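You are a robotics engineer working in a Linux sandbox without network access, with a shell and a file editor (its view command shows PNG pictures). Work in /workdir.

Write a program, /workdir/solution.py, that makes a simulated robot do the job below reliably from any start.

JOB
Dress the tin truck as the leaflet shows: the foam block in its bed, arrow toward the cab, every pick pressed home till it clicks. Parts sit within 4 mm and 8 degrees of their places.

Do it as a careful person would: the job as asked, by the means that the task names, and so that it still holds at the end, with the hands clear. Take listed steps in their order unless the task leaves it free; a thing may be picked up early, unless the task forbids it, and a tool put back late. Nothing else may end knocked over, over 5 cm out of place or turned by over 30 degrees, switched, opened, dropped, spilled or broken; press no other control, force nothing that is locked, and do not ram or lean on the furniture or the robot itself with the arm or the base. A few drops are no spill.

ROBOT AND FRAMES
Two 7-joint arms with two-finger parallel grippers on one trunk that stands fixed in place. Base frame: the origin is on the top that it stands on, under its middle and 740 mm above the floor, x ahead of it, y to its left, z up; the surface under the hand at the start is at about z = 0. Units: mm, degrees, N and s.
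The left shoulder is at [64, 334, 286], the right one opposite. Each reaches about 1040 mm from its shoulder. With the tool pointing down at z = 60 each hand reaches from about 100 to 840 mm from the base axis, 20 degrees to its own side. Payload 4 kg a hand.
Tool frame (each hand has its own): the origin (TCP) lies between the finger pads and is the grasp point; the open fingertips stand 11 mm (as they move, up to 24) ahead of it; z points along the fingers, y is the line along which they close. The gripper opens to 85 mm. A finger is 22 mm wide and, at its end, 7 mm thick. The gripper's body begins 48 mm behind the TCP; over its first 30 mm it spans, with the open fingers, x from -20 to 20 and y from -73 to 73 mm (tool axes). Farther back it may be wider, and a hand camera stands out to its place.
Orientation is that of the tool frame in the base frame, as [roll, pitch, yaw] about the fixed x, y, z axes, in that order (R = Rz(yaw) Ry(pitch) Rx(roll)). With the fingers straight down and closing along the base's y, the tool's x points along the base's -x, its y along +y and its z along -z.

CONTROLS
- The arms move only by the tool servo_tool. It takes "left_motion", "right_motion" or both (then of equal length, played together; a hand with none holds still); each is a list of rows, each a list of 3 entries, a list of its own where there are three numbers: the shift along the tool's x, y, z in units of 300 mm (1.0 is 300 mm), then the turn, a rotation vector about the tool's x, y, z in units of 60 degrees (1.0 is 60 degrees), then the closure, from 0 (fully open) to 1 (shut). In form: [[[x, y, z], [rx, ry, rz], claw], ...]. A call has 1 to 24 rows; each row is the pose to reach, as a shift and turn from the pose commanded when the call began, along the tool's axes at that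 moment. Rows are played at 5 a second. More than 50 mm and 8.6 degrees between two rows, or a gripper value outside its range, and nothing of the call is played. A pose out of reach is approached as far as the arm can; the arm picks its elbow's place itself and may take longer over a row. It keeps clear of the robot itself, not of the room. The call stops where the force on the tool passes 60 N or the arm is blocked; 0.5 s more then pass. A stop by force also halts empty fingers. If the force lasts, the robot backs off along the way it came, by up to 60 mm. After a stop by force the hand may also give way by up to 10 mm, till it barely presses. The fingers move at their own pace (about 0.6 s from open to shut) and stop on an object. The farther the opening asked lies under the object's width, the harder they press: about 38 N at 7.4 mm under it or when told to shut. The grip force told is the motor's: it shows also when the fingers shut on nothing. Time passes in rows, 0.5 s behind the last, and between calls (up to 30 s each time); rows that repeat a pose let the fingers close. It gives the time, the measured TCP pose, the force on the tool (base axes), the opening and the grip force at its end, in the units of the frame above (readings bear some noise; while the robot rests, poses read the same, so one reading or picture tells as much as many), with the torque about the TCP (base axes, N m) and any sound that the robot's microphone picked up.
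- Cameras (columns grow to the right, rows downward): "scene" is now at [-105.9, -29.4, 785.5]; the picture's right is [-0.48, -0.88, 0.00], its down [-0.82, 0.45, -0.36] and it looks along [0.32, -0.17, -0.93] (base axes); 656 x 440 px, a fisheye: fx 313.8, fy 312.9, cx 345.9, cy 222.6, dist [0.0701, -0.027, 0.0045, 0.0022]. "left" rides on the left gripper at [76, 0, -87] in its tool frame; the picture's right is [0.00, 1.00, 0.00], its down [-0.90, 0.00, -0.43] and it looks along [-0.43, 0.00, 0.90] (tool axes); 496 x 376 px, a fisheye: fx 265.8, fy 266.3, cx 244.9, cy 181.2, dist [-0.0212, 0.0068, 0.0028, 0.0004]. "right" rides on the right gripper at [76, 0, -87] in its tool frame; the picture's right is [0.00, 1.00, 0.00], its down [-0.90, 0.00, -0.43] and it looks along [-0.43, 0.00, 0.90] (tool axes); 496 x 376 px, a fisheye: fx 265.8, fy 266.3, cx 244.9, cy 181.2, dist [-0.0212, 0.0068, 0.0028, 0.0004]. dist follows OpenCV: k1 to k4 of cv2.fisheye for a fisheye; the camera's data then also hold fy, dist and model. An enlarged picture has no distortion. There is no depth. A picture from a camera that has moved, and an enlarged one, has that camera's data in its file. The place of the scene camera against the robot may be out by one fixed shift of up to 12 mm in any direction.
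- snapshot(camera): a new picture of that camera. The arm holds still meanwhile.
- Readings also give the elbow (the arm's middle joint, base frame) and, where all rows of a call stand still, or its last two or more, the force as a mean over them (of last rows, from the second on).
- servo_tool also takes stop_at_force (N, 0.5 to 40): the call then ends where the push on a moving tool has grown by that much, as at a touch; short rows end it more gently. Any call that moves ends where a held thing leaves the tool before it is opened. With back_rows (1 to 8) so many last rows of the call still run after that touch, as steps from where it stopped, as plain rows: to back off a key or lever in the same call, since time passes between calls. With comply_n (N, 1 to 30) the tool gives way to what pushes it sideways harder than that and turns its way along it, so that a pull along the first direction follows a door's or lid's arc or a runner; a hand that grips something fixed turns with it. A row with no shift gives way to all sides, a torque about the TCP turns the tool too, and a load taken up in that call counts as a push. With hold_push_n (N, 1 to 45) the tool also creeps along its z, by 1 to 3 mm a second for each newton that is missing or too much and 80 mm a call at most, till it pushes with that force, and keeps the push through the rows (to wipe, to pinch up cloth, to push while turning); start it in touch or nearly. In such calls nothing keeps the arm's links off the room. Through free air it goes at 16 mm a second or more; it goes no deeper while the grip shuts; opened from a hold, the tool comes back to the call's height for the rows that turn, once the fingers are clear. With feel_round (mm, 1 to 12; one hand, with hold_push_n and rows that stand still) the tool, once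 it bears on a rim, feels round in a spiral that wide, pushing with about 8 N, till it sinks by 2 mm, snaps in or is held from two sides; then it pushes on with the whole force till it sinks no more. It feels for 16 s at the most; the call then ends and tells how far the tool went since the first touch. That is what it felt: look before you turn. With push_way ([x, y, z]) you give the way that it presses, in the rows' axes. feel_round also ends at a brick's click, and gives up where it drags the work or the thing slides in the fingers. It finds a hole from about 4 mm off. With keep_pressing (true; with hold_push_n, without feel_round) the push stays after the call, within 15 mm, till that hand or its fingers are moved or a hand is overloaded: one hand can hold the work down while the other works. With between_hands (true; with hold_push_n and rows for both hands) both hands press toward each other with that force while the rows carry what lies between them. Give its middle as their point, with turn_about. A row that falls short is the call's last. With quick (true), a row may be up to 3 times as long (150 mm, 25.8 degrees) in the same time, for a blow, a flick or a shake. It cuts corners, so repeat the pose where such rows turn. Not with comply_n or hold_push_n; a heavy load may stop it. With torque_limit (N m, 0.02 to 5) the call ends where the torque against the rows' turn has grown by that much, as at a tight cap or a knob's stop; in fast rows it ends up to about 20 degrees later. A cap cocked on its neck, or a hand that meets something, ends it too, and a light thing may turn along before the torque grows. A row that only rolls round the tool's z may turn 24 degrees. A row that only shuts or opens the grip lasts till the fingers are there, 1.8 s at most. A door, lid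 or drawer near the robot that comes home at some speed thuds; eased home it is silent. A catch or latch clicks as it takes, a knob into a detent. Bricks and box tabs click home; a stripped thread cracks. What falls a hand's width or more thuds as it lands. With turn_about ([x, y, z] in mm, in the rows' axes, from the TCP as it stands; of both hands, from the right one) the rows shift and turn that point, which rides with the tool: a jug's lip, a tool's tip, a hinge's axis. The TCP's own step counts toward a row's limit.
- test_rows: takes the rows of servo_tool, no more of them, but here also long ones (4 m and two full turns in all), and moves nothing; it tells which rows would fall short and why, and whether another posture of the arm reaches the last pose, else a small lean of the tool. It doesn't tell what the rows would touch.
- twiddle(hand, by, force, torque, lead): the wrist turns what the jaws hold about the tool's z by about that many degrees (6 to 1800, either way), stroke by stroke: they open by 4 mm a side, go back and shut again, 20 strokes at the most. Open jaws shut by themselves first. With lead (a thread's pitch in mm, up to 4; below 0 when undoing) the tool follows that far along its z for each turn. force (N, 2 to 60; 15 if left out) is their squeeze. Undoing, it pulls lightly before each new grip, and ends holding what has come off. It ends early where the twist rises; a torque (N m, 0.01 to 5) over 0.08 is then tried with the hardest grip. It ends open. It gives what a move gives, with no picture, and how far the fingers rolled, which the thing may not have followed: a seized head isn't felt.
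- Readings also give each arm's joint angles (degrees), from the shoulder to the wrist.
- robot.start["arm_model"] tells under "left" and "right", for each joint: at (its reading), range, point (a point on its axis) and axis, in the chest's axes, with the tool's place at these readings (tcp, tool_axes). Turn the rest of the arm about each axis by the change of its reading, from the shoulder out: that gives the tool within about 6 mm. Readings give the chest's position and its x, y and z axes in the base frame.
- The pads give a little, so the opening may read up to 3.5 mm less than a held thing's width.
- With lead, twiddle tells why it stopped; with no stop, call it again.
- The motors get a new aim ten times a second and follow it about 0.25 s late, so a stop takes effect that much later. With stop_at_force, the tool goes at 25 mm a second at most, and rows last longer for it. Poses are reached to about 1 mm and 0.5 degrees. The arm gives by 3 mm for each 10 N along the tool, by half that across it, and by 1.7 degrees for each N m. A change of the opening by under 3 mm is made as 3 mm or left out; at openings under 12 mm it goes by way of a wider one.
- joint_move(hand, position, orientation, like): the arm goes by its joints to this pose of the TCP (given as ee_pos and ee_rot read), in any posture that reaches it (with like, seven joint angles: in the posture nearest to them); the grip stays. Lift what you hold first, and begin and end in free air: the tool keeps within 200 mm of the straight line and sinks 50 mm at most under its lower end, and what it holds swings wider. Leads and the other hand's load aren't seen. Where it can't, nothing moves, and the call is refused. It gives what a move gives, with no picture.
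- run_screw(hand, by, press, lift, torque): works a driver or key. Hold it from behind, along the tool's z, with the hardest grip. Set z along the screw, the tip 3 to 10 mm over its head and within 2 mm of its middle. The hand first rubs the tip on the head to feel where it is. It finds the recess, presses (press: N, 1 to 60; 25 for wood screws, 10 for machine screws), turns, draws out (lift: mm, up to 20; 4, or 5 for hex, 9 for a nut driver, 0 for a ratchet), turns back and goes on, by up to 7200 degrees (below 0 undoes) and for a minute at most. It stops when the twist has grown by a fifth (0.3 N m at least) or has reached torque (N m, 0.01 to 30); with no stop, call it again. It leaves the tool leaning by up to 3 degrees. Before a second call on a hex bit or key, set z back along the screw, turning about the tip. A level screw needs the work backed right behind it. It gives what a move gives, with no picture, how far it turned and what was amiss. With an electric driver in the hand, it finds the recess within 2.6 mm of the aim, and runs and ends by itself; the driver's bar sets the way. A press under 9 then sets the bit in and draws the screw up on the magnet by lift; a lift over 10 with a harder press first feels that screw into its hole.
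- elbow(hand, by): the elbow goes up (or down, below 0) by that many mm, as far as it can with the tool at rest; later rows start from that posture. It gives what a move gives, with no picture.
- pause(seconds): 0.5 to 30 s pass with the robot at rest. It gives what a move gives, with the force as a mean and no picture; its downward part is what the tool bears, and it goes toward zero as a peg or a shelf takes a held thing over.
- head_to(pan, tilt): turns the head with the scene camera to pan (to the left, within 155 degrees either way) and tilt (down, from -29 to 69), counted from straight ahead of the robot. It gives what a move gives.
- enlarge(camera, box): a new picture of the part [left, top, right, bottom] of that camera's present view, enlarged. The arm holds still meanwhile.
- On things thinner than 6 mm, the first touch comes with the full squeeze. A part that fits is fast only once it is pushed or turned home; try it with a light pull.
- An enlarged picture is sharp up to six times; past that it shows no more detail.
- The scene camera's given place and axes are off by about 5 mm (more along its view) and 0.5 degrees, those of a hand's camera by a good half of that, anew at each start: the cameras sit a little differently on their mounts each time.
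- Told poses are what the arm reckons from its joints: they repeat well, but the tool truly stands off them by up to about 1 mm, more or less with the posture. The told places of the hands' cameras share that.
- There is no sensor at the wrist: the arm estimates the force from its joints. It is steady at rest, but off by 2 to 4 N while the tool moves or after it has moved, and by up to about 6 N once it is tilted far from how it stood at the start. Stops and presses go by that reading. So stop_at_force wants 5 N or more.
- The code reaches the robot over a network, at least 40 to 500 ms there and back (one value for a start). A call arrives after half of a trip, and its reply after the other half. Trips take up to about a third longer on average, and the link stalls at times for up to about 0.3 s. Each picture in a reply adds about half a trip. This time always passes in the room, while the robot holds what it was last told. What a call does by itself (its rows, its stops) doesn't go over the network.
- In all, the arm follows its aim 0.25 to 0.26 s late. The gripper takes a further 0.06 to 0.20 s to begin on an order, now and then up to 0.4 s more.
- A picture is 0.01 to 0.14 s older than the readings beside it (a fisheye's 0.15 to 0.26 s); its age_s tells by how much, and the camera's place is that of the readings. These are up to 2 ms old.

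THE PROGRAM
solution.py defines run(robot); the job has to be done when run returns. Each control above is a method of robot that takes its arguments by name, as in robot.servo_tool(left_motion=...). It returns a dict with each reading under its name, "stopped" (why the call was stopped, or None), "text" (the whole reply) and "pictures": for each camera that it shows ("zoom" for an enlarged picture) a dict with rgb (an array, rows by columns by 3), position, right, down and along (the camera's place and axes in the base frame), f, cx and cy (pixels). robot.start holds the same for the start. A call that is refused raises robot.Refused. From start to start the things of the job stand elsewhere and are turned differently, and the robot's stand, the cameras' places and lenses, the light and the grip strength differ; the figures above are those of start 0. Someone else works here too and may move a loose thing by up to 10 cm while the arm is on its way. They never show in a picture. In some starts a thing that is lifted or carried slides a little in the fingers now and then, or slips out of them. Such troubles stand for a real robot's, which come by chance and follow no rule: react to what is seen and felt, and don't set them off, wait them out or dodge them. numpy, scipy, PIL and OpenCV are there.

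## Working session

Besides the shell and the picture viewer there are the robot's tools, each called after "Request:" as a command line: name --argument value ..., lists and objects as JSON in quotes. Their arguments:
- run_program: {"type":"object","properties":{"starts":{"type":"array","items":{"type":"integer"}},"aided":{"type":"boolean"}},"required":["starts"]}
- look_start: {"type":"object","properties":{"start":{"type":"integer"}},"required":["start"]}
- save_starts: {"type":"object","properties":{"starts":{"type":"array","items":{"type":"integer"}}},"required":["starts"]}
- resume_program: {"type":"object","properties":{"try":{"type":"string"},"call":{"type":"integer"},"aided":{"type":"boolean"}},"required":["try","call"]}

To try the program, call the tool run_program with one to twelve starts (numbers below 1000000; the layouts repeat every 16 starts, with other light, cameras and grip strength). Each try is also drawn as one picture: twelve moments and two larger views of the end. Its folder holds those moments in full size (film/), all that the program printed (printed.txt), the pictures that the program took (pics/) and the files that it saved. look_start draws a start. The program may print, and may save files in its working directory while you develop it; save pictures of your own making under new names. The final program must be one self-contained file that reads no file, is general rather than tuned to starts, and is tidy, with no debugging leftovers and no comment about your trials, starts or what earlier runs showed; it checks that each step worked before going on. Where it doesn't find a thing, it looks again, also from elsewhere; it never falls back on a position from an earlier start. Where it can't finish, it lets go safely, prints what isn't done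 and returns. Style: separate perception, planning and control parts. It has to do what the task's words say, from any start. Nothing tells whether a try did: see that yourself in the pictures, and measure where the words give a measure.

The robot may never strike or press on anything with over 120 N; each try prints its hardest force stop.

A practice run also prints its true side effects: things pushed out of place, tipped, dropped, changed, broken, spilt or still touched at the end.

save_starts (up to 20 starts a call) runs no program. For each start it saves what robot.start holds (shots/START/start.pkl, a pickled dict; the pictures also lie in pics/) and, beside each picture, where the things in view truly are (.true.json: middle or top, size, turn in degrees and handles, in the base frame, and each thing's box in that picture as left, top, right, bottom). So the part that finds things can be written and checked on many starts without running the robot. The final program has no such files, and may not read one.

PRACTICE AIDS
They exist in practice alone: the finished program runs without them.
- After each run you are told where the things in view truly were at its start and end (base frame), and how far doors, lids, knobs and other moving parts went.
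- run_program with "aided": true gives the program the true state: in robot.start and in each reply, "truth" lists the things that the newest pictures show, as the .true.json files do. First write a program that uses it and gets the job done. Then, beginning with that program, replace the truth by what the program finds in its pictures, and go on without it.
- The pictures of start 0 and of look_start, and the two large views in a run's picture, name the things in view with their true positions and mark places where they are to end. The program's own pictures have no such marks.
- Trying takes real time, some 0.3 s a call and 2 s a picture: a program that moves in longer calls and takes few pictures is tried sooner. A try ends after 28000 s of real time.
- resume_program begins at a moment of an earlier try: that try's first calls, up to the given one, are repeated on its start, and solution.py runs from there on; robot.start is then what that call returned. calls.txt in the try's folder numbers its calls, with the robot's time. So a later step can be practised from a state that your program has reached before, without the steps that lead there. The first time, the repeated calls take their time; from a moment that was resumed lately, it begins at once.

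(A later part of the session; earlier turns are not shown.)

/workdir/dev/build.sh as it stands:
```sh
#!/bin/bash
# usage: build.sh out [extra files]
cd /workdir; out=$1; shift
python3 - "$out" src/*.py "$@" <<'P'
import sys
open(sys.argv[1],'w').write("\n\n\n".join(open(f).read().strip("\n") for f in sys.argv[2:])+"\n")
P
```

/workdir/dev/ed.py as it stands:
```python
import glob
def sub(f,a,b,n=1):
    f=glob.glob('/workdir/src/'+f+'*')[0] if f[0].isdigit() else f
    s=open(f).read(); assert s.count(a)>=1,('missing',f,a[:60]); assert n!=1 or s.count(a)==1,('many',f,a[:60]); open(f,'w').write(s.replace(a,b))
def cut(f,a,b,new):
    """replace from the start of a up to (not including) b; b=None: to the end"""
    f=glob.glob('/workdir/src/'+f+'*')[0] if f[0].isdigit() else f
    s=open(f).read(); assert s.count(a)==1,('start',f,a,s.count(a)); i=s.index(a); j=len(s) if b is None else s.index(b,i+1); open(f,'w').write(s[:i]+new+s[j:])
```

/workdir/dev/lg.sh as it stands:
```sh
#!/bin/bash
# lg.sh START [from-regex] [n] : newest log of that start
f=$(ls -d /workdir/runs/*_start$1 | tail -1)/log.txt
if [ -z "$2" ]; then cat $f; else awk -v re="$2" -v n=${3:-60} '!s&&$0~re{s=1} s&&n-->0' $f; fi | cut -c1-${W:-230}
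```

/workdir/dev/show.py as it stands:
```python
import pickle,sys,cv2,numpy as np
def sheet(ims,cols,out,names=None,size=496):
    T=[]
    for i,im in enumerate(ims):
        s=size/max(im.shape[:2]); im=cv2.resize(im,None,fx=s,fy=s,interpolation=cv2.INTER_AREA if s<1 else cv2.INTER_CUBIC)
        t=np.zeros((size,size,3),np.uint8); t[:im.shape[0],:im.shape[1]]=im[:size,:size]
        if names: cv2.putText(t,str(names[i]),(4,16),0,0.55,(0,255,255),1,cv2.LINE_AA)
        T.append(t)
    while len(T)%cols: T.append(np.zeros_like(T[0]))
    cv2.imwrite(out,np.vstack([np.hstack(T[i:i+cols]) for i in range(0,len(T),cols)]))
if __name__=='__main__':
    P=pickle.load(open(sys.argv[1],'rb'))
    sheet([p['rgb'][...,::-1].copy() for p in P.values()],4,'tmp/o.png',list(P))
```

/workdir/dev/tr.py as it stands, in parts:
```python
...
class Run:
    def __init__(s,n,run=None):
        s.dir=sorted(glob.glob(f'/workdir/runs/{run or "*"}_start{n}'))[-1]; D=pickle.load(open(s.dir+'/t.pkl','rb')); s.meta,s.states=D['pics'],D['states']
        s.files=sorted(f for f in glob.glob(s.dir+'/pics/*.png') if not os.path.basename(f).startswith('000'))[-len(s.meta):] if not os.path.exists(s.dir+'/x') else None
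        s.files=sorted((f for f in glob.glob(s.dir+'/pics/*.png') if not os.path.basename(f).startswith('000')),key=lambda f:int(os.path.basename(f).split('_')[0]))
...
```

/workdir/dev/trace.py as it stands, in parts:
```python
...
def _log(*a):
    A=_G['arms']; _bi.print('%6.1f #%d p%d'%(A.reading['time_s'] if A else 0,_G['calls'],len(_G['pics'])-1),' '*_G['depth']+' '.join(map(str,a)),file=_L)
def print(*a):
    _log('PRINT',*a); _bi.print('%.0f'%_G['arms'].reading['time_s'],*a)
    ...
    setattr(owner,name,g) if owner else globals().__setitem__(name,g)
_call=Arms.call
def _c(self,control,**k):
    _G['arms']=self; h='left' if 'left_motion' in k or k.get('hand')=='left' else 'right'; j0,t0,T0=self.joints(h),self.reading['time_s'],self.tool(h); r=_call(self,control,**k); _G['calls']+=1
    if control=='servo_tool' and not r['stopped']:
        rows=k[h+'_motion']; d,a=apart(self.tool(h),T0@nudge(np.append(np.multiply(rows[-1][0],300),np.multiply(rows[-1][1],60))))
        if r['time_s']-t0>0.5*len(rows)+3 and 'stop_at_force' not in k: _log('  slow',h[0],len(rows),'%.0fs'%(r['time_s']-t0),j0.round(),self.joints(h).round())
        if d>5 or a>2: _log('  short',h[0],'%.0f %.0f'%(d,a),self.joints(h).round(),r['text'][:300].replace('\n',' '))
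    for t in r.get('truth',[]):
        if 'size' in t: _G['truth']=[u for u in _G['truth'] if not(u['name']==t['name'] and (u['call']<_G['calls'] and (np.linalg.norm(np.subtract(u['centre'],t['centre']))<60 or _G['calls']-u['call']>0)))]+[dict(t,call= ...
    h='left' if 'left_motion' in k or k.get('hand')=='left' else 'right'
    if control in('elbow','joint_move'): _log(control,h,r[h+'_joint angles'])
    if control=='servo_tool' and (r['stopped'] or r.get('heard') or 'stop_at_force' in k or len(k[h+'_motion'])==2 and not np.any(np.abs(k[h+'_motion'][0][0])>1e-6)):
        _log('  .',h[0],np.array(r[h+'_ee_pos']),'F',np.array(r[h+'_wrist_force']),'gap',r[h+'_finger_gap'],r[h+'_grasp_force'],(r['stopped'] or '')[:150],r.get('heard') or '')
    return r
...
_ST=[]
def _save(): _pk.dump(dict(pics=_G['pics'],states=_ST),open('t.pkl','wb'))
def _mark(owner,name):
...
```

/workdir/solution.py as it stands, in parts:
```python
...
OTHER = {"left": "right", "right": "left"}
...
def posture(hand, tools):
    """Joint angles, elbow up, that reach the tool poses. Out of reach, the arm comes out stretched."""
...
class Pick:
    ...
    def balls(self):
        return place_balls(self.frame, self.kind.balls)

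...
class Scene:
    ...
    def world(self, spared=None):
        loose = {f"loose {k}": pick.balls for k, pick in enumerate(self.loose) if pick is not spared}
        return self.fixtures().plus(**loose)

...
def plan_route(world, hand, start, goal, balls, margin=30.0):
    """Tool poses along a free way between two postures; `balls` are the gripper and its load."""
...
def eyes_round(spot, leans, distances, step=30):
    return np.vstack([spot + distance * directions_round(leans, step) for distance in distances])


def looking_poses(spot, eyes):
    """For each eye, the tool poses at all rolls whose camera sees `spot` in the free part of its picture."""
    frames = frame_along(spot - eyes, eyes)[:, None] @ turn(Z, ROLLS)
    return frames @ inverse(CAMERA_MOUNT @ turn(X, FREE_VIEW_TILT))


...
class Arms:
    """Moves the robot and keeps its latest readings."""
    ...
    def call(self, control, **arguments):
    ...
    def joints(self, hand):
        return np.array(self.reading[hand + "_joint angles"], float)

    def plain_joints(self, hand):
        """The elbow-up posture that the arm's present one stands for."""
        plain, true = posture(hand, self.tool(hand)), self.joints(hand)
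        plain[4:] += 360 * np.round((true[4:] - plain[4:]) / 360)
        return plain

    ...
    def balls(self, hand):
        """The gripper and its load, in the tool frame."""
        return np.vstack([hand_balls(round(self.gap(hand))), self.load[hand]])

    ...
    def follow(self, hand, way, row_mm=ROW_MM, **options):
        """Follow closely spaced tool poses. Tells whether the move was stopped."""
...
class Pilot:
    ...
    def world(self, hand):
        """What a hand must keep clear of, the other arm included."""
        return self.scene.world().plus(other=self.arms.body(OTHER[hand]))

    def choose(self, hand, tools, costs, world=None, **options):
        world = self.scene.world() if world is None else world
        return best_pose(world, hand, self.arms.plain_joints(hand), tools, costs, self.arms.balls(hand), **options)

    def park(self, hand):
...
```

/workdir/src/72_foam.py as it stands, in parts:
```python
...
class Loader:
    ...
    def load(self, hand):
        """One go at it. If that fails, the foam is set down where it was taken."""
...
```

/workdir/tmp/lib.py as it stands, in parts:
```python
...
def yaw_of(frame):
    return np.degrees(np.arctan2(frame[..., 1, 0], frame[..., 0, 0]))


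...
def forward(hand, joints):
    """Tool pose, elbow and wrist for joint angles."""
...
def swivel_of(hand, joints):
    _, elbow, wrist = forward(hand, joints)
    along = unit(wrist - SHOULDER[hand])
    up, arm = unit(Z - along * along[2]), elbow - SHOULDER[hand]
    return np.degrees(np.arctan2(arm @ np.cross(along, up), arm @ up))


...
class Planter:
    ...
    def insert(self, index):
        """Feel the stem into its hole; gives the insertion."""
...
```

Request:
run_program --starts '[32,35,36]' --aided true

```text
start 32: the program ran to its end; ended at 1188 s after 553 calls; force stops 0; side effects: dt short is still touched; picture: runs/016_start32/film.png
truly, at the start (base frame, mm): bare tin truck middle [345.0, -143.0, 124.0], turned 90.0 degrees; floral foam block middle [522.0, -605.0, 56.0], turned 48.0 degrees; orange blossom pick middle [290.0, -412.0, 23.0], turned 167.0 degrees; orange blossom pick middle [502.0, 217.0, 23.0], turned -72.0 degrees; purple blossom pick middle [542.0, -373.0, 23.0], turned -157.0 degrees; purple blossom pick middle [594.0, -12.0, 23.0], turned 119.0 degrees; yellow blossom pick middle [467.0, -428.0, 23.0], turned -90.0 degrees; short red leaf pick middle [392.0, -406.0, 6.0], turned -165.0 degrees; short red leaf pick middle [438.0, 98.0, 6.0], turned 136.0 degrees; tall green leaf pick middle [192.0, -519.0, 6.0], turned -160.0 degrees; tall green leaf pick middle [611.0, -435.0, 6.0], turned -166.0 degrees; pink pumpkin pick middle [208.0, -698.0, 27.0], turned -115.0 degrees; cream pumpkin pick middle [591.0, 67.0, 26.0], turned -93.0 degrees; black sign pick middle [266.0, -591.0, 69.0], turned 98.0 degrees; bare truck rear wheels middle [345.0, -285.0, 40.0], turned to -0.0 degrees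 (shut 0.0, open 360.0); bare truck front wheels middle [345.0, -10.0, 40.0], turned to -0.0 degrees (shut 0.0, open 360.0)
truly, at the end (base frame, mm): bare tin truck middle [345.0, -137.0, 124.0], turned 90.0 degrees; floral foam block middle [347.0, -265.0, 102.0], turned 90.0 degrees; orange blossom pick middle [392.0, -235.0, 138.0], turned -6.0 degrees; orange blossom pick middle [391.0, -286.0, 138.0], turned 15.0 degrees; purple blossom pick middle [302.0, -234.0, 138.0], turned 65.0 degrees; purple blossom pick middle [594.0, -12.0, 23.0], turned 119.0 degrees; yellow blossom pick middle [347.0, -333.0, 138.0], turned 165.0 degrees; short red leaf pick middle [316.0, -571.0, 384.0], turned 164.0 degrees; short red leaf pick middle [438.0, 98.0, 6.0], turned 136.0 degrees; tall green leaf pick middle [192.0, -519.0, 6.0], turned -160.0 degrees; tall green leaf pick middle [611.0, -435.0, 6.0], turned -166.0 degrees; pink pumpkin pick middle [208.0, -698.0, 27.0], turned -115.0 degrees; cream pumpkin pick middle [74.0, -55.0, 21.0], turned -164.0 degrees; black sign pick middle [266.0, -591.0, 69.0], turned 98.0 degrees; square pick rack middle [303.0, -586.0, 17.0], turned 98.0 degrees; truck leaflet middle [46.0, -640.0, 133.0], turned 90.0 degrees
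truly, parts that move: bare truck rear wheels turns from 0 (shut) to 360 (open) degrees: -0 at the start, -0.8 to 9.1 on the way, 8.5 at the end; bare truck front wheels turns from 0 (shut) to 360 (open) degrees: -0 at the start, -0 to 9.2 on the way, 8.7 at the end
 hole
770 setback: the left arm did not get to its goal
778 setback: the left arm did not get to its goal
786 setback: the left arm did not get to its goal
795 setback: the left arm did not get to its goal
804 setback: the left arm did not get to its goal
812 setback: the left arm did not get to its goal
832 setback: the second hand missed the pick
869 setback: the grip does not suit the hole
885 setback: the pick sits in the hand otherwise than planned
903 setback: the cream pumpkin is hard to make out in the hand
908 setback: the cream pumpkin is hard to make out in the hand
914 setback: the cream pumpkin is hard to make out in the hand
932 setback: the cream pumpkin is hard to make out in the hand
942 setback: the pick sits in the hand otherwise than planned
958 setback: the pick sits in the hand otherwise than planned
972 setback: the cream pumpkin has slipped out of the fingers
976 setback: looked for it anew
1016 setback: the red leaf is hard to make out in the hand
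1025 setback: the red leaf is hard to make out in the hand
1034 setback: the red leaf is hard to make out in the hand
1043 setback: the red leaf is hard to make out in the hand
1052 setback: the red leaf is hard to make out in the hand
1061 setback: the red leaf is hard to make out in the hand
1070 setback: the red leaf is hard to make out in the hand
1079 setback: the red leaf is hard to make out in the hand
1085 setback: the red leaf is hard to make out in the hand
1089 setback: the red leaf is hard to make out in the hand
1093 setback: the red leaf is hard to make out in the hand
1096 setback: the red leaf is hard to make out in the hand
1100 setback: the red leaf is hard to make out in the hand
1104 setback: the red leaf is hard to make out in the hand
1108 setback: the red leaf is hard to make out in the hand
1112 setback: the red leaf is hard to make out in the hand
1116 setback: the red leaf is hard to make out in the hand
1119 setback: the red leaf is hard to make out in the hand
1123 setback: the red leaf is hard to make out in the hand
1127 setback: the red leaf is hard to make out in the hand
1131 setback: the red leaf is hard to make out in the hand
1141 setback: the red leaf is hard to make out in the hand
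1150 setback: the red leaf is hard to make out in the hand
1160 setback: the red leaf is hard to make out in the hand
1169 setback: the red leaf is hard to make out in the hand
1179 setback: the red leaf is hard to make out in the hand
home 3 t 1188 cpu 84 mem 356 pics 163

start 35: the program ran to its end; ended at 202 s after 113 calls; force stops 0; side effects: none; picture: runs/016_start35/film.png
truly, at the start (base frame, mm): bare tin truck middle [245.0, -143.0, 124.0], turned 90.0 degrees; floral foam block middle [454.0, -539.0, 56.0], turned -112.0 degrees; orange blossom pick middle [408.0, -316.0, 34.0], turned 11.0 degrees; orange blossom pick middle [481.0, 26.0, 23.0], turned -99.0 degrees; purple blossom pick middle [119.0, -694.0, 23.0], turned 133.0 degrees; purple blossom pick middle [226.0, 145.0, 23.0], turned -23.0 degrees; yellow blossom pick middle [471.0, -262.0, 32.0], turned -130.0 degrees; short red leaf pick middle [120.0, -568.0, 6.0], turned -44.0 degrees; short red leaf pick middle [500.0, -129.0, 6.0], turned -18.0 degrees; tall green leaf pick middle [385.0, -387.0, 6.0], turned -127.0 degrees; tall green leaf pick middle [281.0, -380.0, 6.0], turned -149.0 degrees; pink pumpkin pick middle [122.0, -485.0, 27.0], turned 137.0 degrees; cream pumpkin pick middle [501.0, -320.0, 26.0], turned -133.0 degrees; black sign pick middle [197.0, -550.0, 69.0], turned 90.0 degrees; bare truck rear wheels middle [245.0, -285.0, 40.0], turned to -0.0 degrees (shut 0.0, open 360.0); long pick rack middle [410.0, -100.0, 17.0], turned 90.0 degrees
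truly, at the end (base frame, mm): bare tin truck middle [245.0, -143.0, 124.0], turned 90.0 degrees; floral foam block middle [454.0, -539.0, 56.0], turned -112.0 degrees; orange blossom pick middle [408.0, -316.0, 34.0], turned 11.0 degrees; orange blossom pick middle [481.0, 26.0, 23.0], turned -99.0 degrees; purple blossom pick middle [119.0, -694.0, 23.0], turned 133.0 degrees; purple blossom pick middle [226.0, 145.0, 23.0], turned -23.0 degrees; yellow blossom pick middle [471.0, -262.0, 32.0], turned -130.0 degrees; short red leaf pick middle [120.0, -568.0, 6.0], turned -44.0 degrees; short red leaf pick middle [500.0, -129.0, 6.0], turned -18.0 degrees; tall green leaf pick middle [385.0, -387.0, 6.0], turned -127.0 degrees; tall green leaf pick middle [281.0, -380.0, 6.0], turned -149.0 degrees; pink pumpkin pick middle [122.0, -485.0, 27.0], turned 137.0 degrees; cream pumpkin pick middle [501.0, -320.0, 26.0], turned -133.0 degrees; black sign pick middle [197.0, -550.0, 69.0], turned 90.0 degrees; square pick rack middle [235.0, -550.0, 17.0], turned 90.0 degrees
truly, parts that move: bare truck rear wheels turns from 0 (shut) to 360 (open) degrees: -0 at the start, -0 to -0 on the way, -0 at the end; bare truck front wheels turns from 0 (shut) to 360 (open) degrees: -0 at the start, -0 to -0 on the way, -0 at the end
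171 setback: no way to carry the foam
178 setback: no way to carry the foam
187 setback: no way to carry the foam
194 setback: no way to carry the foam
home 0 t 202 cpu 39 mem 378 pics 49

start 36: the program ran to its end; ended at 1298 s after 743 calls; force stops 0; side effects: dt tall is still touched; picture: runs/016_start36/film.png
truly, at the start (base frame, mm): bare tin truck middle [295.0, -143.0, 124.0], turned 90.0 degrees; floral foam block middle [426.0, -489.0, 56.0], turned 85.0 degrees; orange blossom pick middle [543.0, -27.0, 23.0], turned -84.0 degrees; orange blossom pick middle [560.0, -129.0, 23.0], turned -139.0 degrees; purple blossom pick middle [150.0, -561.0, 23.0], turned -118.0 degrees; purple blossom pick middle [317.0, 153.0, 23.0], turned 80.0 degrees; yellow blossom pick middle [555.0, -254.0, 23.0], turned 42.0 degrees; short red leaf pick middle [416.0, -656.0, 6.0], turned 28.0 degrees; short red leaf pick middle [471.0, 179.0, 6.0], turned -83.0 degrees; tall green leaf pick middle [206.0, -686.0, 6.0], turned -96.0 degrees; tall green leaf pick middle [431.0, -329.0, 6.0], turned 88.0 degrees; pink pumpkin pick middle [258.0, -721.0, 27.0], turned 101.0 degrees; cream pumpkin pick middle [551.0, -391.0, 26.0], turned 122.0 degrees; black sign pick middle [247.0, -550.0, 69.0], turned 90.0 degrees; square pick rack middle [285.0, -550.0, 17.0], turned 90.0 degrees; bare truck front wheels middle [295.0, -10.0, 40.0], turned to -0.0 degrees (shut 0.0, open 360.0)
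truly, at the end (base frame, mm): bare tin truck middle [295.0, -138.0, 124.0], turned 90.0 degrees; floral foam block middle [294.0, -269.0, 102.0], turned 90.0 degrees; orange blossom pick middle [249.0, -291.0, 138.0], turned -135.0 degrees; orange blossom pick middle [339.0, -239.0, 138.0], turned -148.0 degrees; purple blossom pick middle [339.0, -291.0, 138.0], turned 53.0 degrees; purple blossom pick middle [249.0, -239.0, 138.0], turned -139.0 degrees; yellow blossom pick middle [294.0, -337.0, 138.0], turned -60.0 degrees; short red leaf pick middle [484.0, 131.0, 25.0], turned 132.0 degrees; short red leaf pick middle [470.0, 185.0, 6.0], turned -83.0 degrees; tall green leaf pick middle [206.0, -686.0, 6.0], turned -96.0 degrees; tall green leaf pick middle [280.0, 230.0, 408.0], turned -61.0 degrees; pink pumpkin pick middle [294.0, -219.0, 176.0], turned -127.0 degrees; cream pumpkin pick middle [294.0, -283.0, 173.0], turned -112.0 degrees; black sign pick middle [247.0, -550.0, 69.0], turned 90.0 degrees; square pick rack middle [285.0, -550.0, 17.0], turned 90.0 degrees
truly, parts that move: bare truck front wheels turns from 0 (shut) to 360 (open) degrees: -0 at the start, -0 to 7.3 on the way, 7.1 at the end; bare truck rear wheels turns from 0 (shut) to 360 (open) degrees: -0 at the start, -2.8 to 7.3 on the way, 7.1 at the end
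195 setback: the left arm did not get to its goal
202 setback: the left arm did not get to its goal
295 setback: the left arm did not get to its goal
498 setback: the grip does not suit the hole
762 setback: the cream pumpkin missed its hole
904 setback: the second hand missed the pick
915 setback: the second hand missed the pick
927 setback: the second hand missed the pick
939 setback: the second hand missed the pick
951 setback: the second hand missed the pick
961 setback: the second hand missed the pick
978 setback: the second hand missed the pick
982 setback: the red leaf is hard to make out in the hand
988 setback: the red leaf is hard to make out in the hand
993 setback: the red leaf is hard to make out in the hand
998 setback: the red leaf is hard to make out in the hand
1003 setback: the red leaf is hard to make out in the hand
1012 setback: the red leaf is hard to make out in the hand
1014 setback: the red leaf is hard to make out in the hand
1035 setback: the red leaf is not to be seen in the hand
1039 setback: looked for it anew
1083 setback: the second hand missed the pick
1094 setback: the second hand missed the pick
1107 setback: the second hand missed the pick
1119 setback: the second hand missed the pick
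1134 setback: the second hand missed the pick
1152 setback: the second hand missed the pick
1165 setback: the second hand missed the pick
1182 setback: the second hand missed the pick
1196 setback: the second hand missed the pick
1207 setback: the second hand missed the pick
1239 setback: the green leaf is hard to make out in the hand
1255 setback: the second hand missed the pick
1270 setback: the second hand missed the pick
1280 setback: the green leaf is hard to make out in the hand
1290 setback: the green leaf is hard to make out in the hand
home 7 t 1298 cpu 79 mem 352 pics 176
```

```bash
cd /workdir; W=210 dev/lg.sh 36 load_foam 125
```

```text
  80.7 #44 p25 load_foam
  80.7 #44 p25  look_at_bed right
  86.6 #48 p27   = fit_truck ([[ 292.3 -143.8    0. ] z[  0   0 100] x[ -1 100   0]],0.11) 
  86.6 #48 p27  look_at_foam (right)
  89.6 #50 p28  = look_at_foam (right) 
  89.6 #50 p28  take right
  92.4 #51 p28     . r [ 412.3 -544.4  234.1] F [-0.5  0.7 -0.3] gap 62.2 0.0  
  93.6 #53 p29   = foam_in_view [[ 425.7 -490.1   -0.3] z[ -1   0 100] x[  8 100   0]] 
  97.1 #55 p29     . r [ 425.  -490.5  111.4] F [ 1.  -0.7  1. ] gap 62.2 0.0  
  98.5 #56 p29     . r [ 425.  -491.   112.4] F [ 1.1 -0.1  2.7] gap 27.8 12.5  
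 100.1 #57 p29  = take [[ -0.1   0.1 111.7] z[   0    0 -100] x[100   0   0]] 
 100.1 #57 p29  lower right [[ -0.1   0.1 111.7] z[   0    0 -100] x[100   0   0]]
 104.4 #58 p29   measure_grip right [[ -0.1   0.1 111.7] z[   0    0 -100] x[100   0   0]]
 104.4 #59 p30    = foam_in_view [[ 292.5 -299.6  150.5] z[  0   0 100] x[ -1 100   0]] 
 104.4 #59 p30   = measure_grip [[  0.1  -1.9 112.3] z[   0    0 -100] x[100   0   0]] 
 109.3 #61 p30     . r [ 295.7 -274.9  224.6] F [0.2 0.3 0.4] gap 25.2 12.2  
 112.5 #62 p30     . r [ 295.6 -274.9  166.5] F [1.  0.  1.4] gap 25.2 11.6  
 114.8 #63 p30     . r [ 295.4 -274.4  159. ] F [ 0.6 -0.2  1.7] gap 25.2 12.3 stopped in row 7 (right hand): the force on the tool changed by as much as was asked; the commanded pose now lies on the row's line
 116.2 #64 p30    . r [ 295.4 -274.4  158.9] F [ 0.6 -0.1  1.3] gap 62.2 0.1  
 117.4 #65 p30  look_at_foam (right)
 119.0 #67 p31  = look_at_foam (right) 
 119.0 #67 p31 calibrate (left)
 119.0 #67 p31  look_at_foam (left)
 119.0 #67 p31   park right
 126.2 #70 p32  = look_at_foam (left) 
 137.2 #75 p34  park right
 145.6 #77 p34  elbow left [74.3, 46.7, -30.5, 58.9, 49.2, 88.5, -21.5]
 145.6 #78 p35  = calibrate ([[ 294.3 -273.6   46.7] z[  0   0 100] x[  0 100   0]],0.14) 
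 145.6 #78 p35 = calibrate left 
 145.6 #78 p35 plant 0
 145.6 #78 p35  take <orange blossom [ 562. -125.   16.] ax[75 66  7] s0.66 sp4.4 err[ 2.4  3.8 -7.1] dt-4(t90)> 0
 145.6 #78 p35   examine <orange blossom [ 562. -125.   16.] ax[75 66  7] s0.66 sp4.4 err[ 2.4  3.8 -7.1] dt-4(t90)>
 149.2 #80 p35    elbow left [44.7, 60.4, -22.4, 40.4, 32.5, 87.6, -14.2]
 160.8 #86 p38   = examine (<orange blossom [ 563. -126.   23.] ax[76 65  1] s0.75 sp1.1 err[ 3.5  3.3 -0.3] dt-0(t90)>,()) 
 160.8 #86 p38   = best (7.81,<left <stem z-16 lean-90 bite10.0 op22> c0.0 dep[0. 0. 0.]>,(<head z20 lean38 bite9.0 op59>)) 
 164.3 #87 p38     . l [ 486.8 -145.4  139.9] F [ 0.6  1.7 -1.1] gap 21.5 0.0  
 165.7 #88 p38   aim_again left <orange blossom [ 563. -126.   23.] ax[76 65  1] s0.75 sp1.1 err[ 3.5  3.3 -0.3] dt-0(t90)> <stem z-16 lean-90 bite10.0 op22> ()
 165.7 #89 p39   = aim_again [[ 545.  -142.3   36.6] z[   0    0 -100] x[76 65  1]] 
 169.1 #91 p39     . l [ 545.2 -142.5   36.4] F [ 0.1 -0.6 -0.6] gap 21.5 0.1  
 170.5 #92 p39     . l [ 545.2 -142.4   36.3] F [ 0.2 -0.7 -0.6] gap 4.8 21.7  
 174.3 #93 p39     . l [ 545.4 -142.4  106.7] F [ 1.  -0.6 -2.1] gap 4.8 22.4  
 174.3 #93 p39  = best (7.81,<left <stem z-16 lean-90 bite10.0 op22> c0.0 depNone>,(<head z20 lean38 bite9.0 op59>)) 
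 174.3 #93 p39  hand_over <head z20 lean38 bite9.0 op59>
 177.0 #94 p39     . r [ 299.4 -618.9  421.4] F [ 1.5  0.1 -0.3] gap 58.8 0.0  
 181.9 #95 p39     . l [388.4 236.3 130.1] F [ 1.  -0.6  0. ] gap 4.8 22.2 stopped in row 16 (left hand): the arm was blocked (upper arm on something outside); the commanded pose is now the measured one 
 183.5 #96 p39   elbow left [6.8, 58.4, -1.4, 73.2, -8.7, 104.8, 29.6]
 186.8 #97 p39     . l [250.9 181.5 148.4] F [ 1.4 -1.2 -1.1] gap 4.8 21.8 stopped in row 10 (left hand): the arm was blocked (upper arm on something outside); the commanded pose is now the measured one 
 188.8 #98 p39     . l [229.1 170.3 158.2] F [ 1.  -1.2 -0.4] gap 4.8 21.4 stopped in row 3 (left hand): the arm was blocked (upper arm on something outside); the commanded pose is now the measured one 
 188.8 #98 p39   park right
 190.8 #99 p39     . l [208.5 159.5 169.4] F [ 1.6 -1.2  0.3] gap 4.8 21.2 stopped in row 3 (left hand): the arm was blocked (upper arm on something outside); the commanded pose is now the measured one 
 192.7 #100 p39     . l [191.1 150.2 179.4] F [ 1.7 -0.9 -0.1] gap 4.8 21.8 stopped in row 3 (left hand): the arm was blocked (upper arm on something outside); the commanded pose is now the measured one 
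 194.8 #101 p39     . l [176.2 141.9 188.4] F [ 1.  -1.2 -1.7] gap 4.8 22.4 stopped in row 3 (left hand): the arm was blocked (upper arm on something outside); the commanded pose is now the measured one 
 194.8 #101 p39  !! hand_over the left arm did not get to its goal
 194.8 #101 p39 !! plant the left arm did not get to its goal
 194.8 #101 p39 PRINT setback: the left arm did not get to its goal
 194.8 #101 p39 plant 0
 194.8 #101 p39  = best (7.81,<left <stem z-16 lean-90 bite10.0 op22> c0.0 depNone>,(<head z20 lean38 bite9.0 op59>)) 
 194.8 #101 p39  hand_over <head z20 lean38 bite9.0 op59>
 196.7 #102 p39     . l [170.3 139.  193.5] F [-0.1 -1.3 -1.8] gap 4.8 22.1 stopped in row 2 (left hand): the arm was blocked (upper arm on something outside); the commanded pose is now the measured one 
 197.7 #103 p39     . l [166.5 136.5 196.8] F [ 0.4 -0.5 -1.3] gap 4.8 21.5 stopped in row 2 (left hand): the arm was blocked (upper arm on something outside); the commanded pose is now the measured one 
 198.6 #104 p39     . l [164.1 134.9 197.5] F [ 1.7 -0.7 -1.4] gap 4.8 21.8 stopped in row 2 (left hand): the arm was blocked (upper arm on something outside); the commanded pose is now the measured one 
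 198.6 #104 p39   park right
 199.6 #105 p39     . l [162.4 133.4 198.6] F [ 1.2 -0.3 -1.6] gap 4.8 21.5 stopped in row 2 (left hand): the arm was blocked (upper arm on something outside); the commanded pose is now the measured one 
 200.5 #106 p39     . l [160.3 132.8 199.7] F [ 1.4 -1.4 -0.7] gap 4.8 22.2 stopped in row 2 (left hand): the arm was blocked (upper arm on something outside); the commanded pose is now the measured one 
 201.5 #107 p39     . l [158.8 132.1 200.2] F [ 1.4 -0.4 -0.8] gap 4.8 21.4 stopped in row 1 (left hand): the arm was blocked (upper arm on something outside); the commanded pose is now the measured one 
 201.5 #107 p39  !! hand_over the left arm did not get to its goal
 201.5 #107 p39 !! plant the left arm did not get to its goal
 201.5 #107 p39 PRINT setback: the left arm did not get to its goal
 201.5 #107 p39 plant 0
 201.5 #107 p39  = best (7.81,<left <stem z-16 lean-90 bite10.0 op22> c0.0 depNone>,(<head z20 lean38 bite9.0 op59>)) 
 201.5 #107 p39  hand_over <head z20 lean38 bite9.0 op59>
 203.3 #108 p39     . l [157.5 131.3 201.3] F [ 0.9 -1.1 -0.7] gap 4.8 21.8 stopped in row 1 (left hand): the arm was blocked (upper arm on something outside); the commanded pose is now the measured one 
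 204.2 #109 p39     . l [156.2 130.6 202.5] F [ 1.4 -1.3 -1.9] gap 4.8 21.7 stopped in row 1 (left hand): the arm was blocked (upper arm on something outside); the commanded pose is now the measured one 
 205.5 #110 p39   elbow left [3.0, 61.3, -8.2, 117.1, -33.9, 92.0, 129.3]
 213.5 #113 p39   measure
 213.5 #115 p41   = measure <orange blossom [163. 115. 222.] ax[ 63 -35  69] s0.54 sp2.3 err[ 0.3 -3.4  2.6] dt2(t44)> 
 217.1 #117 p41     . r [171.2 106.6 242.2] F [-1.1 -0.3  0.5] gap 58.8 0.2  
 219.6 #118 p41     . r [171.  106.6 242.3] F [ 0.  -2.1  0.8] gap 45.1 24.5  
 220.8 #119 p41     . l [165.6 135.5 202.3] F [1.4 0.6 0.2] gap 18.1 0.1  
 222.4 #120 p41  = best (0.33,<right <head z19 lean38 bite9.0 op59> c0.0 depNone>,()) 
 222.4 #120 p41  show 0
 238.1 #125 p42   follow_foam True [0.8 1.1 0. ] 0.8 [ 295.  -272.5   46.8]
 238.1 #125 p42   truth [('floral fo', [294.0, -273.0, 102.0], 90.0, 0)]
 238.1 #125 p42   measure
 238.1 #127 p44   = measure <orange blossom [ 292. -242.  213.] ax[19 12 97] s0.73 sp2.9 err[-1.7  2.7  4.6] dt-2(t15)> 
 238.1 #127 p44  insert 0
 246.7 #131 p44     . r [ 346.8 -244.4  179.9] F [-1.4 -0.2  2.3] gap 45.1 24.1  
 248.7 #132 p44     . r [ 347.  -245.   168.2] F [-1.7  0.6  3.1] gap 45.1 24.7  
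 248.7 #132 p44  = insert <ins yaw121 short7 c0.1> 
 250.0 #133 p44    . r [ 347.  -245.   168.1] F [-1.3  0.5  2.5] gap 50.7 0.1  
 251.6 #134 p44  press orange blossom 0 7
 255.7 #136 p44     . r [ 339.6 -240.9  247.2] F [ 1.2 -0.7 -0.1] gap 0.0 19.1  
 257.1 #137 p44   push_home right [[ 339.9 -240.9  197.4] z[   0    0 -100] x[96 27  0]]
 259.3 #138 p44      . r [ 340.6 -240.3  198.1] F [-0.5 -0.4  8.8] gap 0.0 14.9  
 260.5 #139 p44      . r [ 340.5 -241.   197. ] F [-0.5 -0.1 17.6] gap 0.0 14.6  snap
 260.5 #139 p44   = push_home True 
 261.5 #140 p44     short r 7 0 [ 16.   3.  -1. 117.  -0.  60.  -1.] time_s: 261.5 left_ee_pos: [230.4, -179.4, 309.0] left_ee_rot: [-169.9, 56.4, 150.9] left_wrist_force: [0.0, 1.8, -0.7] left_wrist_torque: [-
 261.5 #140 p44  = press True 
 261.5 #140 p44 plant 1
 261.5 #140 p44  take <orange blossom [543. -21.  20.] ax[-10  99   2] s0.64 sp4.4 err[-0.1  5.6 -3.2] dt-1(t90)> 1
 261.5 #140 p44   examine <orange blossom [543. -21.  20.] ax[-10  99   2] s0.64 sp4.4 err[-0.1  5.6 -3.2] dt-1(t90)>
 271.9 #147 p47   = examine (<orange blossom [542. -24.  25.] ax[-10  99   3] s0.68 sp1.2 err[-0.8  2.7  1.7] dt-1(t90)>,()) 
 271.9 #147 p47   = best (0.98,<left <head z19 lean28 bite9.0 op59> c0.5 dep[0. 0. 0.]>,()) 
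 274.9 #148 p47     . l [ 230.4 -179.4  309. ] F [-0.1  2.  -0.7] gap 59.2 0.0  
 279.9 #150 p47     . l [505.  236.3 174.6] F [-0.3  0.9 -0.1] gap 59.2 0.1 stopped in row 5 (left hand): the arm was blocked; the commanded pose is now the measured one 
 281.7 #151 p47     . l [504.  224.  173.9] F [-0.5 -0.2 -0.9] gap 59.2 0.0 stopped in row 2 (left hand): the arm was blocked; the commanded pose is now the measured one 
 283.8 #152 p47     . l [495.3 176.1 142.2] F [-0.4  1.  -0.3] gap 59.2 0.1 stopped in row 4 (left hand): the arm was blocked (upper arm on something outside); the commanded pose is now the measured one 
 283.8 #152 p47   park right
 290.5 #154 p47     . l [494.7 128.4 117.7] F [ 0.  -0.1  0.6] gap 59.2 0.0 stopped in row 4 (left hand): the arm was blocked (upper arm on something outside); the commanded pose is now the measured one 
 292.6 #155 p47     . l [502.1  90.  100.1] F [-0.3  0.4 -0.6] gap 59.2 0.1 stopped in row 4 (left hand): the arm was blocked (upper arm on something outside); the commanded pose is now the measured one 
 294.7 #156 p47     . l [516.3  61.9  82.1] F [-0.7  1.7 -1.3] gap 59.2 0.1 stopped in row 4 (left hand): the arm was blocked (upper arm on something outside); the commanded pose is now the measured one 
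 294.7 #156 p47  !! take the left arm did not get to its goal
 294.7 #156 p47 !! plant the left arm did not get to its goal
 294.7 #156 p47 PRINT setback: the left arm did not get to its goal
 294.7 #156 p47 plant 1
 294.7 #156 p47  take <orange blossom [542. -24.  25.] ax[-10  99   3] s0.68 sp1.2 err[-0.8  2.7  1.7] dt-1(t90)> 1
 294.7 #156 p47   examine <orange blossom [542. -24.  25.] ax[-10  99   3] s0.68 sp1.2 err[-0.8  2.7  1.7] dt-1(t90)>
 301.4 #160 p49   = examine (<orange blossom [542. -28.  23.] ax[-10 100   0] s0.69 sp1.8 err[-0.5 -1.2 -0.5] dt0(t90)>,()) 
 301.4 #160 p49   = best (6.03,<left <stem z-16 lean90 bite10.0 op22> c0.0 dep[0. 0. 0.]>,(<head z20 lean28 bite9.0 op59>)) 
 304.6 #161 p49     . l [594.   67.  119.9] F [ 0.3  0.  -0.7] gap 22.6 0.1  
 307.2 #162 p49   aim_again left <orange blossom [542. -28.  23.] ax[-10 100   0] s0.69 sp1.8 err[-0.5 -1.2 -0.5] dt0(t90)> <stem z-16 lean90 bite10.0 op22> ()
 307.2 #163 p50   = aim_again [[545.4 -51.   37.1] z[   0    0 -100] x[  10 -100    0]] 
 310.6 #165 p50     . l [544.9 -50.9  37.2] F [-0.5 -0.5 -0.3] gap 22.6 0.1  
 312.0 #166 p50     . l [544.9 -50.9  37.6] F [-0.5 -0.4 -0.1] gap 4.8 21.7  
 315.8 #167 p50     . l [545.  -51.1 108.2] F [ 0.  -0.6 -1.7] gap 4.8 22.0  
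```

```bash
cd /workdir && export OMP_NUM_THREADS=1; cat > tmp/a.py <<'E'
import sys,time; sys.path.insert(0,'dev')
from tr import *
for n,calls in ((36,(101,107,156)),(32,())):
  R=Run(n); print(R.states[-1]['table'])
  for S in R.states:
    j=S['joints']['left']; e=forward('left',j)[1]
    if e[1]>345 and S['at']=='plant': print(n,S['call'],j,e,'%.0f'%swivel_of('left',j))
for n in range(16,32):
    d=pickle.load(open(f'tmp/st{n}.pkl','rb')); print(n,[ (k,v) for k,v in d.items() if k=='table'] if isinstance(d,dict) else [x for x in d if getattr(x,'shape',None)==(4,)], [ (v[:2,3],round(yaw_of(v))) for k,v in (d.items() if isinstance(d,dict) else []) if k=='truck'])
E
python3 tmp/a.py; grep -h -E "slow|short" runs/016_*/log.txt | grep -v ins | cut -c1-130 | head -40
```

```text
[ -87.5  582.5 -902.5  397.5]
36 101 [ -3.9  62.8 -17.8 112.1 -27.6  89.4 110.5] [433.4 355.5 478.3] -16
36 107 [ -6.4  63.8 -21.2 116.3 -29.4  85.9 118.4] [435.2 372.1 471.8] -20
36 156 [ -3.3  53.5  -9.6  96.2 -58.   55.8 131.6] [397.7 349.5 536.3] -8
36 475 [ 14.8 -10.3  12.6 109.9 -34.3  76.9 -37.4] [-12.7 349.2 700. ] -4
36 485 [ 16.1 -11.5  14.7 111.3 -34.6  76.1 -33.4] [-20.6 353.3 698.4] -5
36 495 [ 13.8  -9.8  14.7 110.3 -35.9  78.5 -31.8] [ -9.6 347.1 700.7] -4
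[ -87.5  632.5 -897.5  402.5]
32 324 [ 46.   -8.6  33.8 104.9 -18.9  78.1 -43.5] [ 16.3 375.3 702.1] -8
32 329 [ 43.1  -9.   31.7 106.4 -21.1  76.6 -47.3] [ 11.9 375.  701.6] -8
32 334 [ 40.3  -9.4  29.6 107.8 -23.1  75.1 -47.1] [  7.6 374.5 701.1] -8
32 339 [ 37.6  -9.8  28.1 109.2 -25.7  73.6 -46.4] [  3.3 373.7 700.7] -8
32 344 [ 35.2 -10.3  26.6 109.8 -27.2  73.2 -45.5] [ -1.5 373.4 700. ] -8
32 349 [ 33.  -10.8  25.  110.8 -28.7  71.9 -45.4] [ -6.1 372.9 699.3] -8
16 [('table', array([ -87.5,  637.5, -897.5,  397.5]))] [(array([ 341. , -143.4]), 90)]
17 [('table', array([ -87.5,  537.5, -902.5,  397.5]))] [(array([ 246.4, -143.6]), 90)]
18 [('table', array([ -87.5,  587.5, -902.5,  397.5]))] [(array([ 296.6, -141.8]), 90)]
19 [('table', array([ -87.5,  532.5, -902.5,  402.5]))] [(array([ 245.6, -142.9]), 89)]
20 [('table', array([ -87.5,  582.5, -902.5,  397.5]))] [(array([ 296.4, -143.4]), 90)]
21 [('table', array([ -87.5,  637.5, -902.5,  402.5]))] [(array([ 245.6, -158.1]), 91)]
22 [('table', array([ -87.5,  637.5, -897.5,  397.5]))] [(array([ 344.8, -100.9]), 91)]
23 [('table', array([ -87.5,  532.5, -897.5,  397.5]))] [(array([ 241.3, -139.5]), 90)]
24 [('table', array([ -87.5,  537.5, -902.5,  397.5]))] [(array([ 246.8, -142.9]), 91)]
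25 [('table', array([ -87.5,  637.5, -902.5,  397.5]))] [(array([ 343.9, -142.2]), 90)]
26 [('table', array([ -87.5,  637.5, -902.5,  402.5]))] [(array([ 347.9, -143.3]), 90)]
27 [('table', array([ -87.5,  587.5, -847.5,  447.5]))] [(array([294.7, -91.9]), 90)]
28 [('table', array([ -87.5,  537.5, -902.5,  397.5]))] [(array([ 248.3, -145.7]), 90)]
29 [('table', array([ -87.5,  582.5, -852.5,  447.5]))] [(array([296.4, -94. ]), 90)]
30 [('table', array([ -87.5,  637.5, -892.5,  397.5]))] [(array([ 339.1, -141.4]), 90)]
31 [('table', array([ -87.5,  582.5, -897.5,  397.5]))] [(array([ 294. , -138.2]), 90)]
 104.9 #43 p23      slow r 16 22s [-58.  58.   3.  50. -33. 102.  58.] [-61.  -9.  26. 122. -26.  66. -28.]
 181.3 #77 p33    short l 25 35 [86. 43. -0. 60. 35. 78. 29.] time_s: 181.3 left_ee_pos: [271.7, -252.6, 263.1] left_ee_rot: [-151
 182.4 #78 p33    short l 25 35 [86. 43. -0. 61. 35. 78. 29.] time_s: 182.4 left_ee_pos: [271.7, -252.7, 263.4] left_ee_rot: [-151
 183.7 #79 p33    short l 25 35 [86. 43. -0. 61. 35. 78. 29.] time_s: 183.7 left_ee_pos: [271.7, -252.7, 263.3] left_ee_rot: [-151
 187.1 #80 p33    short l 108 21 [ 88.  45.  10.  49.  27.  76. -29.] time_s: 187.1 left_ee_pos: [294.3, -312.0, 315.3] left_ee_ro
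 188.3 #81 p33    short l 108 21 [ 88.  45.  10.  49.  27.  76. -29.] time_s: 188.3 left_ee_pos: [294.5, -312.2, 315.8] left_ee_ro
 189.4 #82 p33    short l 108 21 [ 88.  45.  10.  49.  27.  76. -29.] time_s: 189.4 left_ee_pos: [294.5, -312.2, 315.8] left_ee_ro
 209.3 #90 p36     slow r 2 5s [-16.  -2.  21.  91.  17.  79.  80.] [-16.  -2.  21.  91.  17.  79.  80.]
 303.2 #127 p42      short l 5 0 [ 54.  57. -22.  37.  18.  88.  68.] time_s: 303.2 left_ee_pos: [389.8, -245.1, 196.8] left_ee_ro
 304.5 #128 p42     short l 10 1 [ 56.  58. -21.  27.  18.  97.  70.] time_s: 304.5 left_ee_pos: [388.6, -243.4, 236.9] left_ee_ro
 328.5 #138 p44     slow r 2 5s [-46.   0.  20.  89. -19.  83.  82.] [-46.   0.  20.  89. -19.  83.  82.]
 401.5 #166 p50     short l 18 2 [80. 54. -3. 40. 33. 88. 89.] time_s: 401.5 left_ee_pos: [311.7, -288.9, 245.0] left_ee_rot: [178
 402.6 #167 p50     short l 17 2 [81. 54. -3. 40. 33. 88. 89.] time_s: 402.6 left_ee_pos: [310.4, -288.7, 244.2] left_ee_rot: [178
 403.8 #168 p50     short l 17 2 [81. 54. -3. 40. 33. 88. 89.] time_s: 403.8 left_ee_pos: [310.6, -288.7, 244.1] left_ee_rot: [178
 458.0 #192 p53      short r 7 0 [ -9.  12. -18. 116.   4.  52.  94.] time_s: 458.0 left_ee_pos: [352.2, 270.0, 418.7] left_ee_rot
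 459.3 #193 p53     short r 13 0 [ -9.   9. -18. 112.   3.  60.  95.] time_s: 459.3 left_ee_pos: [352.3, 270.1, 418.4] left_ee_rot
 584.4 #250 p71    short l 27 0 [87. 54. 13. 51. 19. 83. 76.] time_s: 584.4 left_ee_pos: [291.0, -243.8, 190.7] left_ee_rot: [178.
 595.0 #255 p71      short l 5 1 [69. 47.  4. 55. -3. 77. 70.] time_s: 595.0 left_ee_pos: [301.2, -239.3, 196.9] left_ee_rot: [-17
 596.3 #256 p71     short l 8 0 [69. 46.  4. 49. -3. 85. 69.] time_s: 596.3 left_ee_pos: [300.9, -236.2, 238.0] left_ee_rot: [179.
 711.9 #302 p79     short r 9 0 [ -5.   2.  -4. 118.   0.  60.  91.] time_s: 711.9 left_ee_pos: [353.2, 270.2, 417.7] left_ee_rot:
 873.4 #377 p90     slow r 2 5s [-37.  23.  26. 110. -48. 104. -97.] [-37.  23.  26. 110. -48. 104. -97.]
 907.1 #390 p95     slow l 1 4s [ 67.  42. -24.  59.  43.  74. 151.] [ 67.  42. -25.  60.  43.  73. 151.]
 912.5 #395 p98     slow l 1 4s [ 67.  42. -25.  60.  43.  73. 151.] [ 67.  42. -25.  59.  43.  74. 151.]
 100.5 #51 p26      slow r 18 24s [  20.   58.   21.   72.   24.   87. -140.] [-58.  13.  47. 104. -28.  90. -99.]
  75.3 #41 p23      slow r 10 20s [ 16.  -6.   4. 126.  37.  54.  80.] [ 38. -32.   2. 122.  30.  94. 148.]
 261.5 #140 p44     short r 7 0 [ 16.   3.  -1. 117.  -0.  60.  -1.] time_s: 261.5 left_ee_pos: [230.4, -179.4, 309.0] left_ee_rot
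 366.2 #196 p55     short r 7 1 [ -9. -12. -15. 129.  -4.  62.  -4.] time_s: 366.2 left_ee_pos: [269.3, -85.3, 366.9] left_ee_rot:
 440.4 #230 p61     short r 8 0 [  7.   2.   0. 118.   0.  60. -97.] time_s: 440.4 left_ee_pos: [350.2, 269.7, 419.9] left_ee_rot:
 586.0 #305 p77     short r 9 0 [  9.  -9. -13. 128.  -2.  61. -20.] time_s: 586.0 left_ee_pos: [349.3, 269.4, 420.5] left_ee_rot:
 680.7 #352 p86     short r 8 0 [ -16.   -5.  -13.  125.   -1.   60. -101.] time_s: 680.7 left_ee_pos: [352.7, 269.8, 419.8] left_
 788.0 #417 p98      short l 8 1 [ 68.  55.  -3.  34.   3.  90. -69.] time_s: 788.0 left_ee_pos: [295.5, -289.1, 226.2] left_ee_ro
 789.8 #418 p98      short l 9 1 [ 68.  55.  -3.  34.   3.  90. -70.] time_s: 789.8 left_ee_pos: [295.7, -289.0, 225.0] left_ee_ro
 790.9 #419 p98     short l 16 1 [ 68.  58.  -3.  23.   2. 100. -69.] time_s: 790.9 left_ee_pos: [294.3, -287.2, 254.8] left_ee_ro
 860.3 #451 p104      short r 6 0 [-20.   1. -45. 122.   1.  58. -41.] time_s: 860.3 left_ee_pos: [350.7, 270.0, 417.8] left_ee_ro
 861.3 #452 p104     short r 7 0 [-21.  -4. -42. 116.  -2.  66. -36.] time_s: 861.3 left_ee_pos: [350.8, 270.0, 417.7] left_ee_rot
```

```bash
cd /workdir && export OMP_NUM_THREADS=1; cat > tmp/e.py <<'E'
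import sys; sys.path.insert(0,'dev')
from ed import *
sub('dev/trace.py',"""        if r['time_s']-t0>0.5*len(rows)+3 and 'stop_at_force' not in k: _log('  slow',h[0],len(rows),'%.0fs'%(r['time_s']-t0),j0.round(),self.joints(h).round())
        if d>5 or a>2: _log('  short',h[0],'%.0f %.0f'%(d,a),self.joints(h).round(),r['text'][:300].replace('\\n',' '))""",
"""        if d>14 or a>2: _log('  short',h[0],'%.0f %.0f'%(d,a),self.joints(h).round(),self.joints(OTHER[h]).round(),' '.join(l for l in r['text'].split('\\n') if not l.startswith(('left_','right_','time','chest','head')))[:300])
    if control in('servo_tool','elbow','joint_move'): _MV.append((control,h,j0,T0,k.get(h+'_motion'),self.joints(h),r['time_s']-t0,r['stopped'],_G['calls'],self.joints(OTHER[h])))""")
sub('dev/trace.py',"_call=Arms.call\n","_call=Arms.call; _MV=[]\n")
sub('dev/trace.py',"states=_ST)","states=_ST,moves=_MV)")
sub('dev/trace.py',"(r['stopped'] or '')[:150],","(r['stopped'] or '').replace('the force on the tool changed by as much as was asked','FORCE').split(';')[0][:110]+(str(self.joints(h).round()) if 'blocked' in str(r['stopped']) else ''),")
sub('dev/tr.py',"s.meta,s.states=D['pics'],D['states']","s.meta,s.states,s.moves=D['pics'],D['states'],D.get('moves')")
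E
python3 tmp/e.py; cat > dev/x2.py <<'E'
def _script(job):
    A=job.arms; rng=np.random.default_rng(1); A.ROWS_PER_CALL=4
    _log(str(A.robot.start['arm_model']['left']))
    job.pilot.park('left')
    for n in range(26):
        spot=np.array([rng.uniform(150,550),rng.uniform(-750,-150),rng.uniform(0,100)])
        eyes=eyes_round(spot,(0,20,40,55),(420,))
        tools=looking_poses(spot,eyes); W=job.pilot.world('right')
        g,_=job.pilot.choose('right',tools,rng.uniform(0,25,tools.shape[:2]),W)
        if g is None: continue
        try: way=plan_route(W,'right',A.plain_joints('right'),posture('right',g),A.balls('right'))
        except NoWay: continue
        if n%6==5:
            j0=A.joints('right'); t0=A.reading['time_s']
            try: A.call('joint_move',hand='right',position=g[:3,3].tolist(),orientation=Rotation.from_matrix(g[:3,:3]).as_euler('xyz',degrees=True).tolist(),like=posture('right',g).tolist())
            except Setback as e: _log(e)
            _log('jm',j0,posture('right',g),A.reading['time_s']-t0)
        else: A.follow('right',way)
        _log(n,A.joints('right'),'%.0f'%swivel_of('right',A.joints('right')))
        if n%3==2: A.call('elbow',hand='right',by=200); _log('%.0f'%swivel_of('right',A.joints('right')))
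E
dev/build.sh solution.py dev/trace.py dev/x2.py
```

```text
(no output)
```

Request:
run_program --starts '[36]'

```text
start 36: the program ran to its end; ended at 114 s after 75 calls; force stops 0; side effects: none; picture: runs/017_start36/film.png
truly, at the start (base frame, mm): bare tin truck middle [295.0, -143.0, 124.0], turned 90.0 degrees; floral foam block middle [426.0, -489.0, 56.0], turned 85.0 degrees; orange blossom pick middle [543.0, -27.0, 23.0], turned -84.0 degrees; orange blossom pick middle [560.0, -129.0, 23.0], turned -139.0 degrees; purple blossom pick middle [150.0, -561.0, 23.0], turned -118.0 degrees; purple blossom pick middle [317.0, 153.0, 23.0], turned 80.0 degrees; yellow blossom pick middle [555.0, -254.0, 23.0], turned 42.0 degrees; short red leaf pick middle [416.0, -656.0, 6.0], turned 28.0 degrees; short red leaf pick middle [471.0, 179.0, 6.0], turned -83.0 degrees; tall green leaf pick middle [206.0, -686.0, 6.0], turned -96.0 degrees; tall green leaf pick middle [431.0, -329.0, 6.0], turned 88.0 degrees; pink pumpkin pick middle [258.0, -721.0, 27.0], turned 101.0 degrees; cream pumpkin pick middle [551.0, -391.0, 26.0], turned 122.0 degrees; black sign pick middle [247.0, -550.0, 69.0], turned 90.0 degrees; square pick rack middle [285.0, -550.0, 17.0], turned 90.0 degrees; bare truck front wheels middle [295.0, -10.0, 40.0], turned to -0.0 degrees (shut 0.0, open 360.0)
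truly, at the end (base frame, mm): bare tin truck middle [295.0, -143.0, 124.0], turned 90.0 degrees; floral foam block middle [426.0, -489.0, 56.0], turned 85.0 degrees; orange blossom pick middle [543.0, -27.0, 23.0], turned -84.0 degrees; orange blossom pick middle [560.0, -129.0, 23.0], turned -139.0 degrees; purple blossom pick middle [150.0, -561.0, 23.0], turned -118.0 degrees; purple blossom pick middle [317.0, 153.0, 23.0], turned 80.0 degrees; yellow blossom pick middle [555.0, -254.0, 23.0], turned 42.0 degrees; short red leaf pick middle [416.0, -656.0, 6.0], turned 28.0 degrees; short red leaf pick middle [471.0, 179.0, 6.0], turned -83.0 degrees; tall green leaf pick middle [206.0, -686.0, 6.0], turned -96.0 degrees; tall green leaf pick middle [431.0, -329.0, 6.0], turned 88.0 degrees; pink pumpkin pick middle [258.0, -721.0, 27.0], turned 101.0 degrees; cream pumpkin pick middle [551.0, -391.0, 26.0], turned 122.0 degrees; black sign pick middle [247.0, -550.0, 69.0], turned 90.0 degrees; bare truck rear wheels middle [295.0, -285.0, 40.0], turned to -0.0 degrees (shut 0.0, open 360.0); long pick rack middle [460.0, -100.0, 17.0], turned 90.0 degrees
truly, parts that move: bare truck front wheels turns from 0 (shut) to 360 (open) degrees: -0 at the start, -0 to -0 on the way, -0 at the end; bare truck rear wheels turns from 0 (shut) to 360 (open) degrees: -0 at the start, -0 to -0 on the way, -0 at the end
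home 0 t 114 cpu 1 mem 113 pics 0
```

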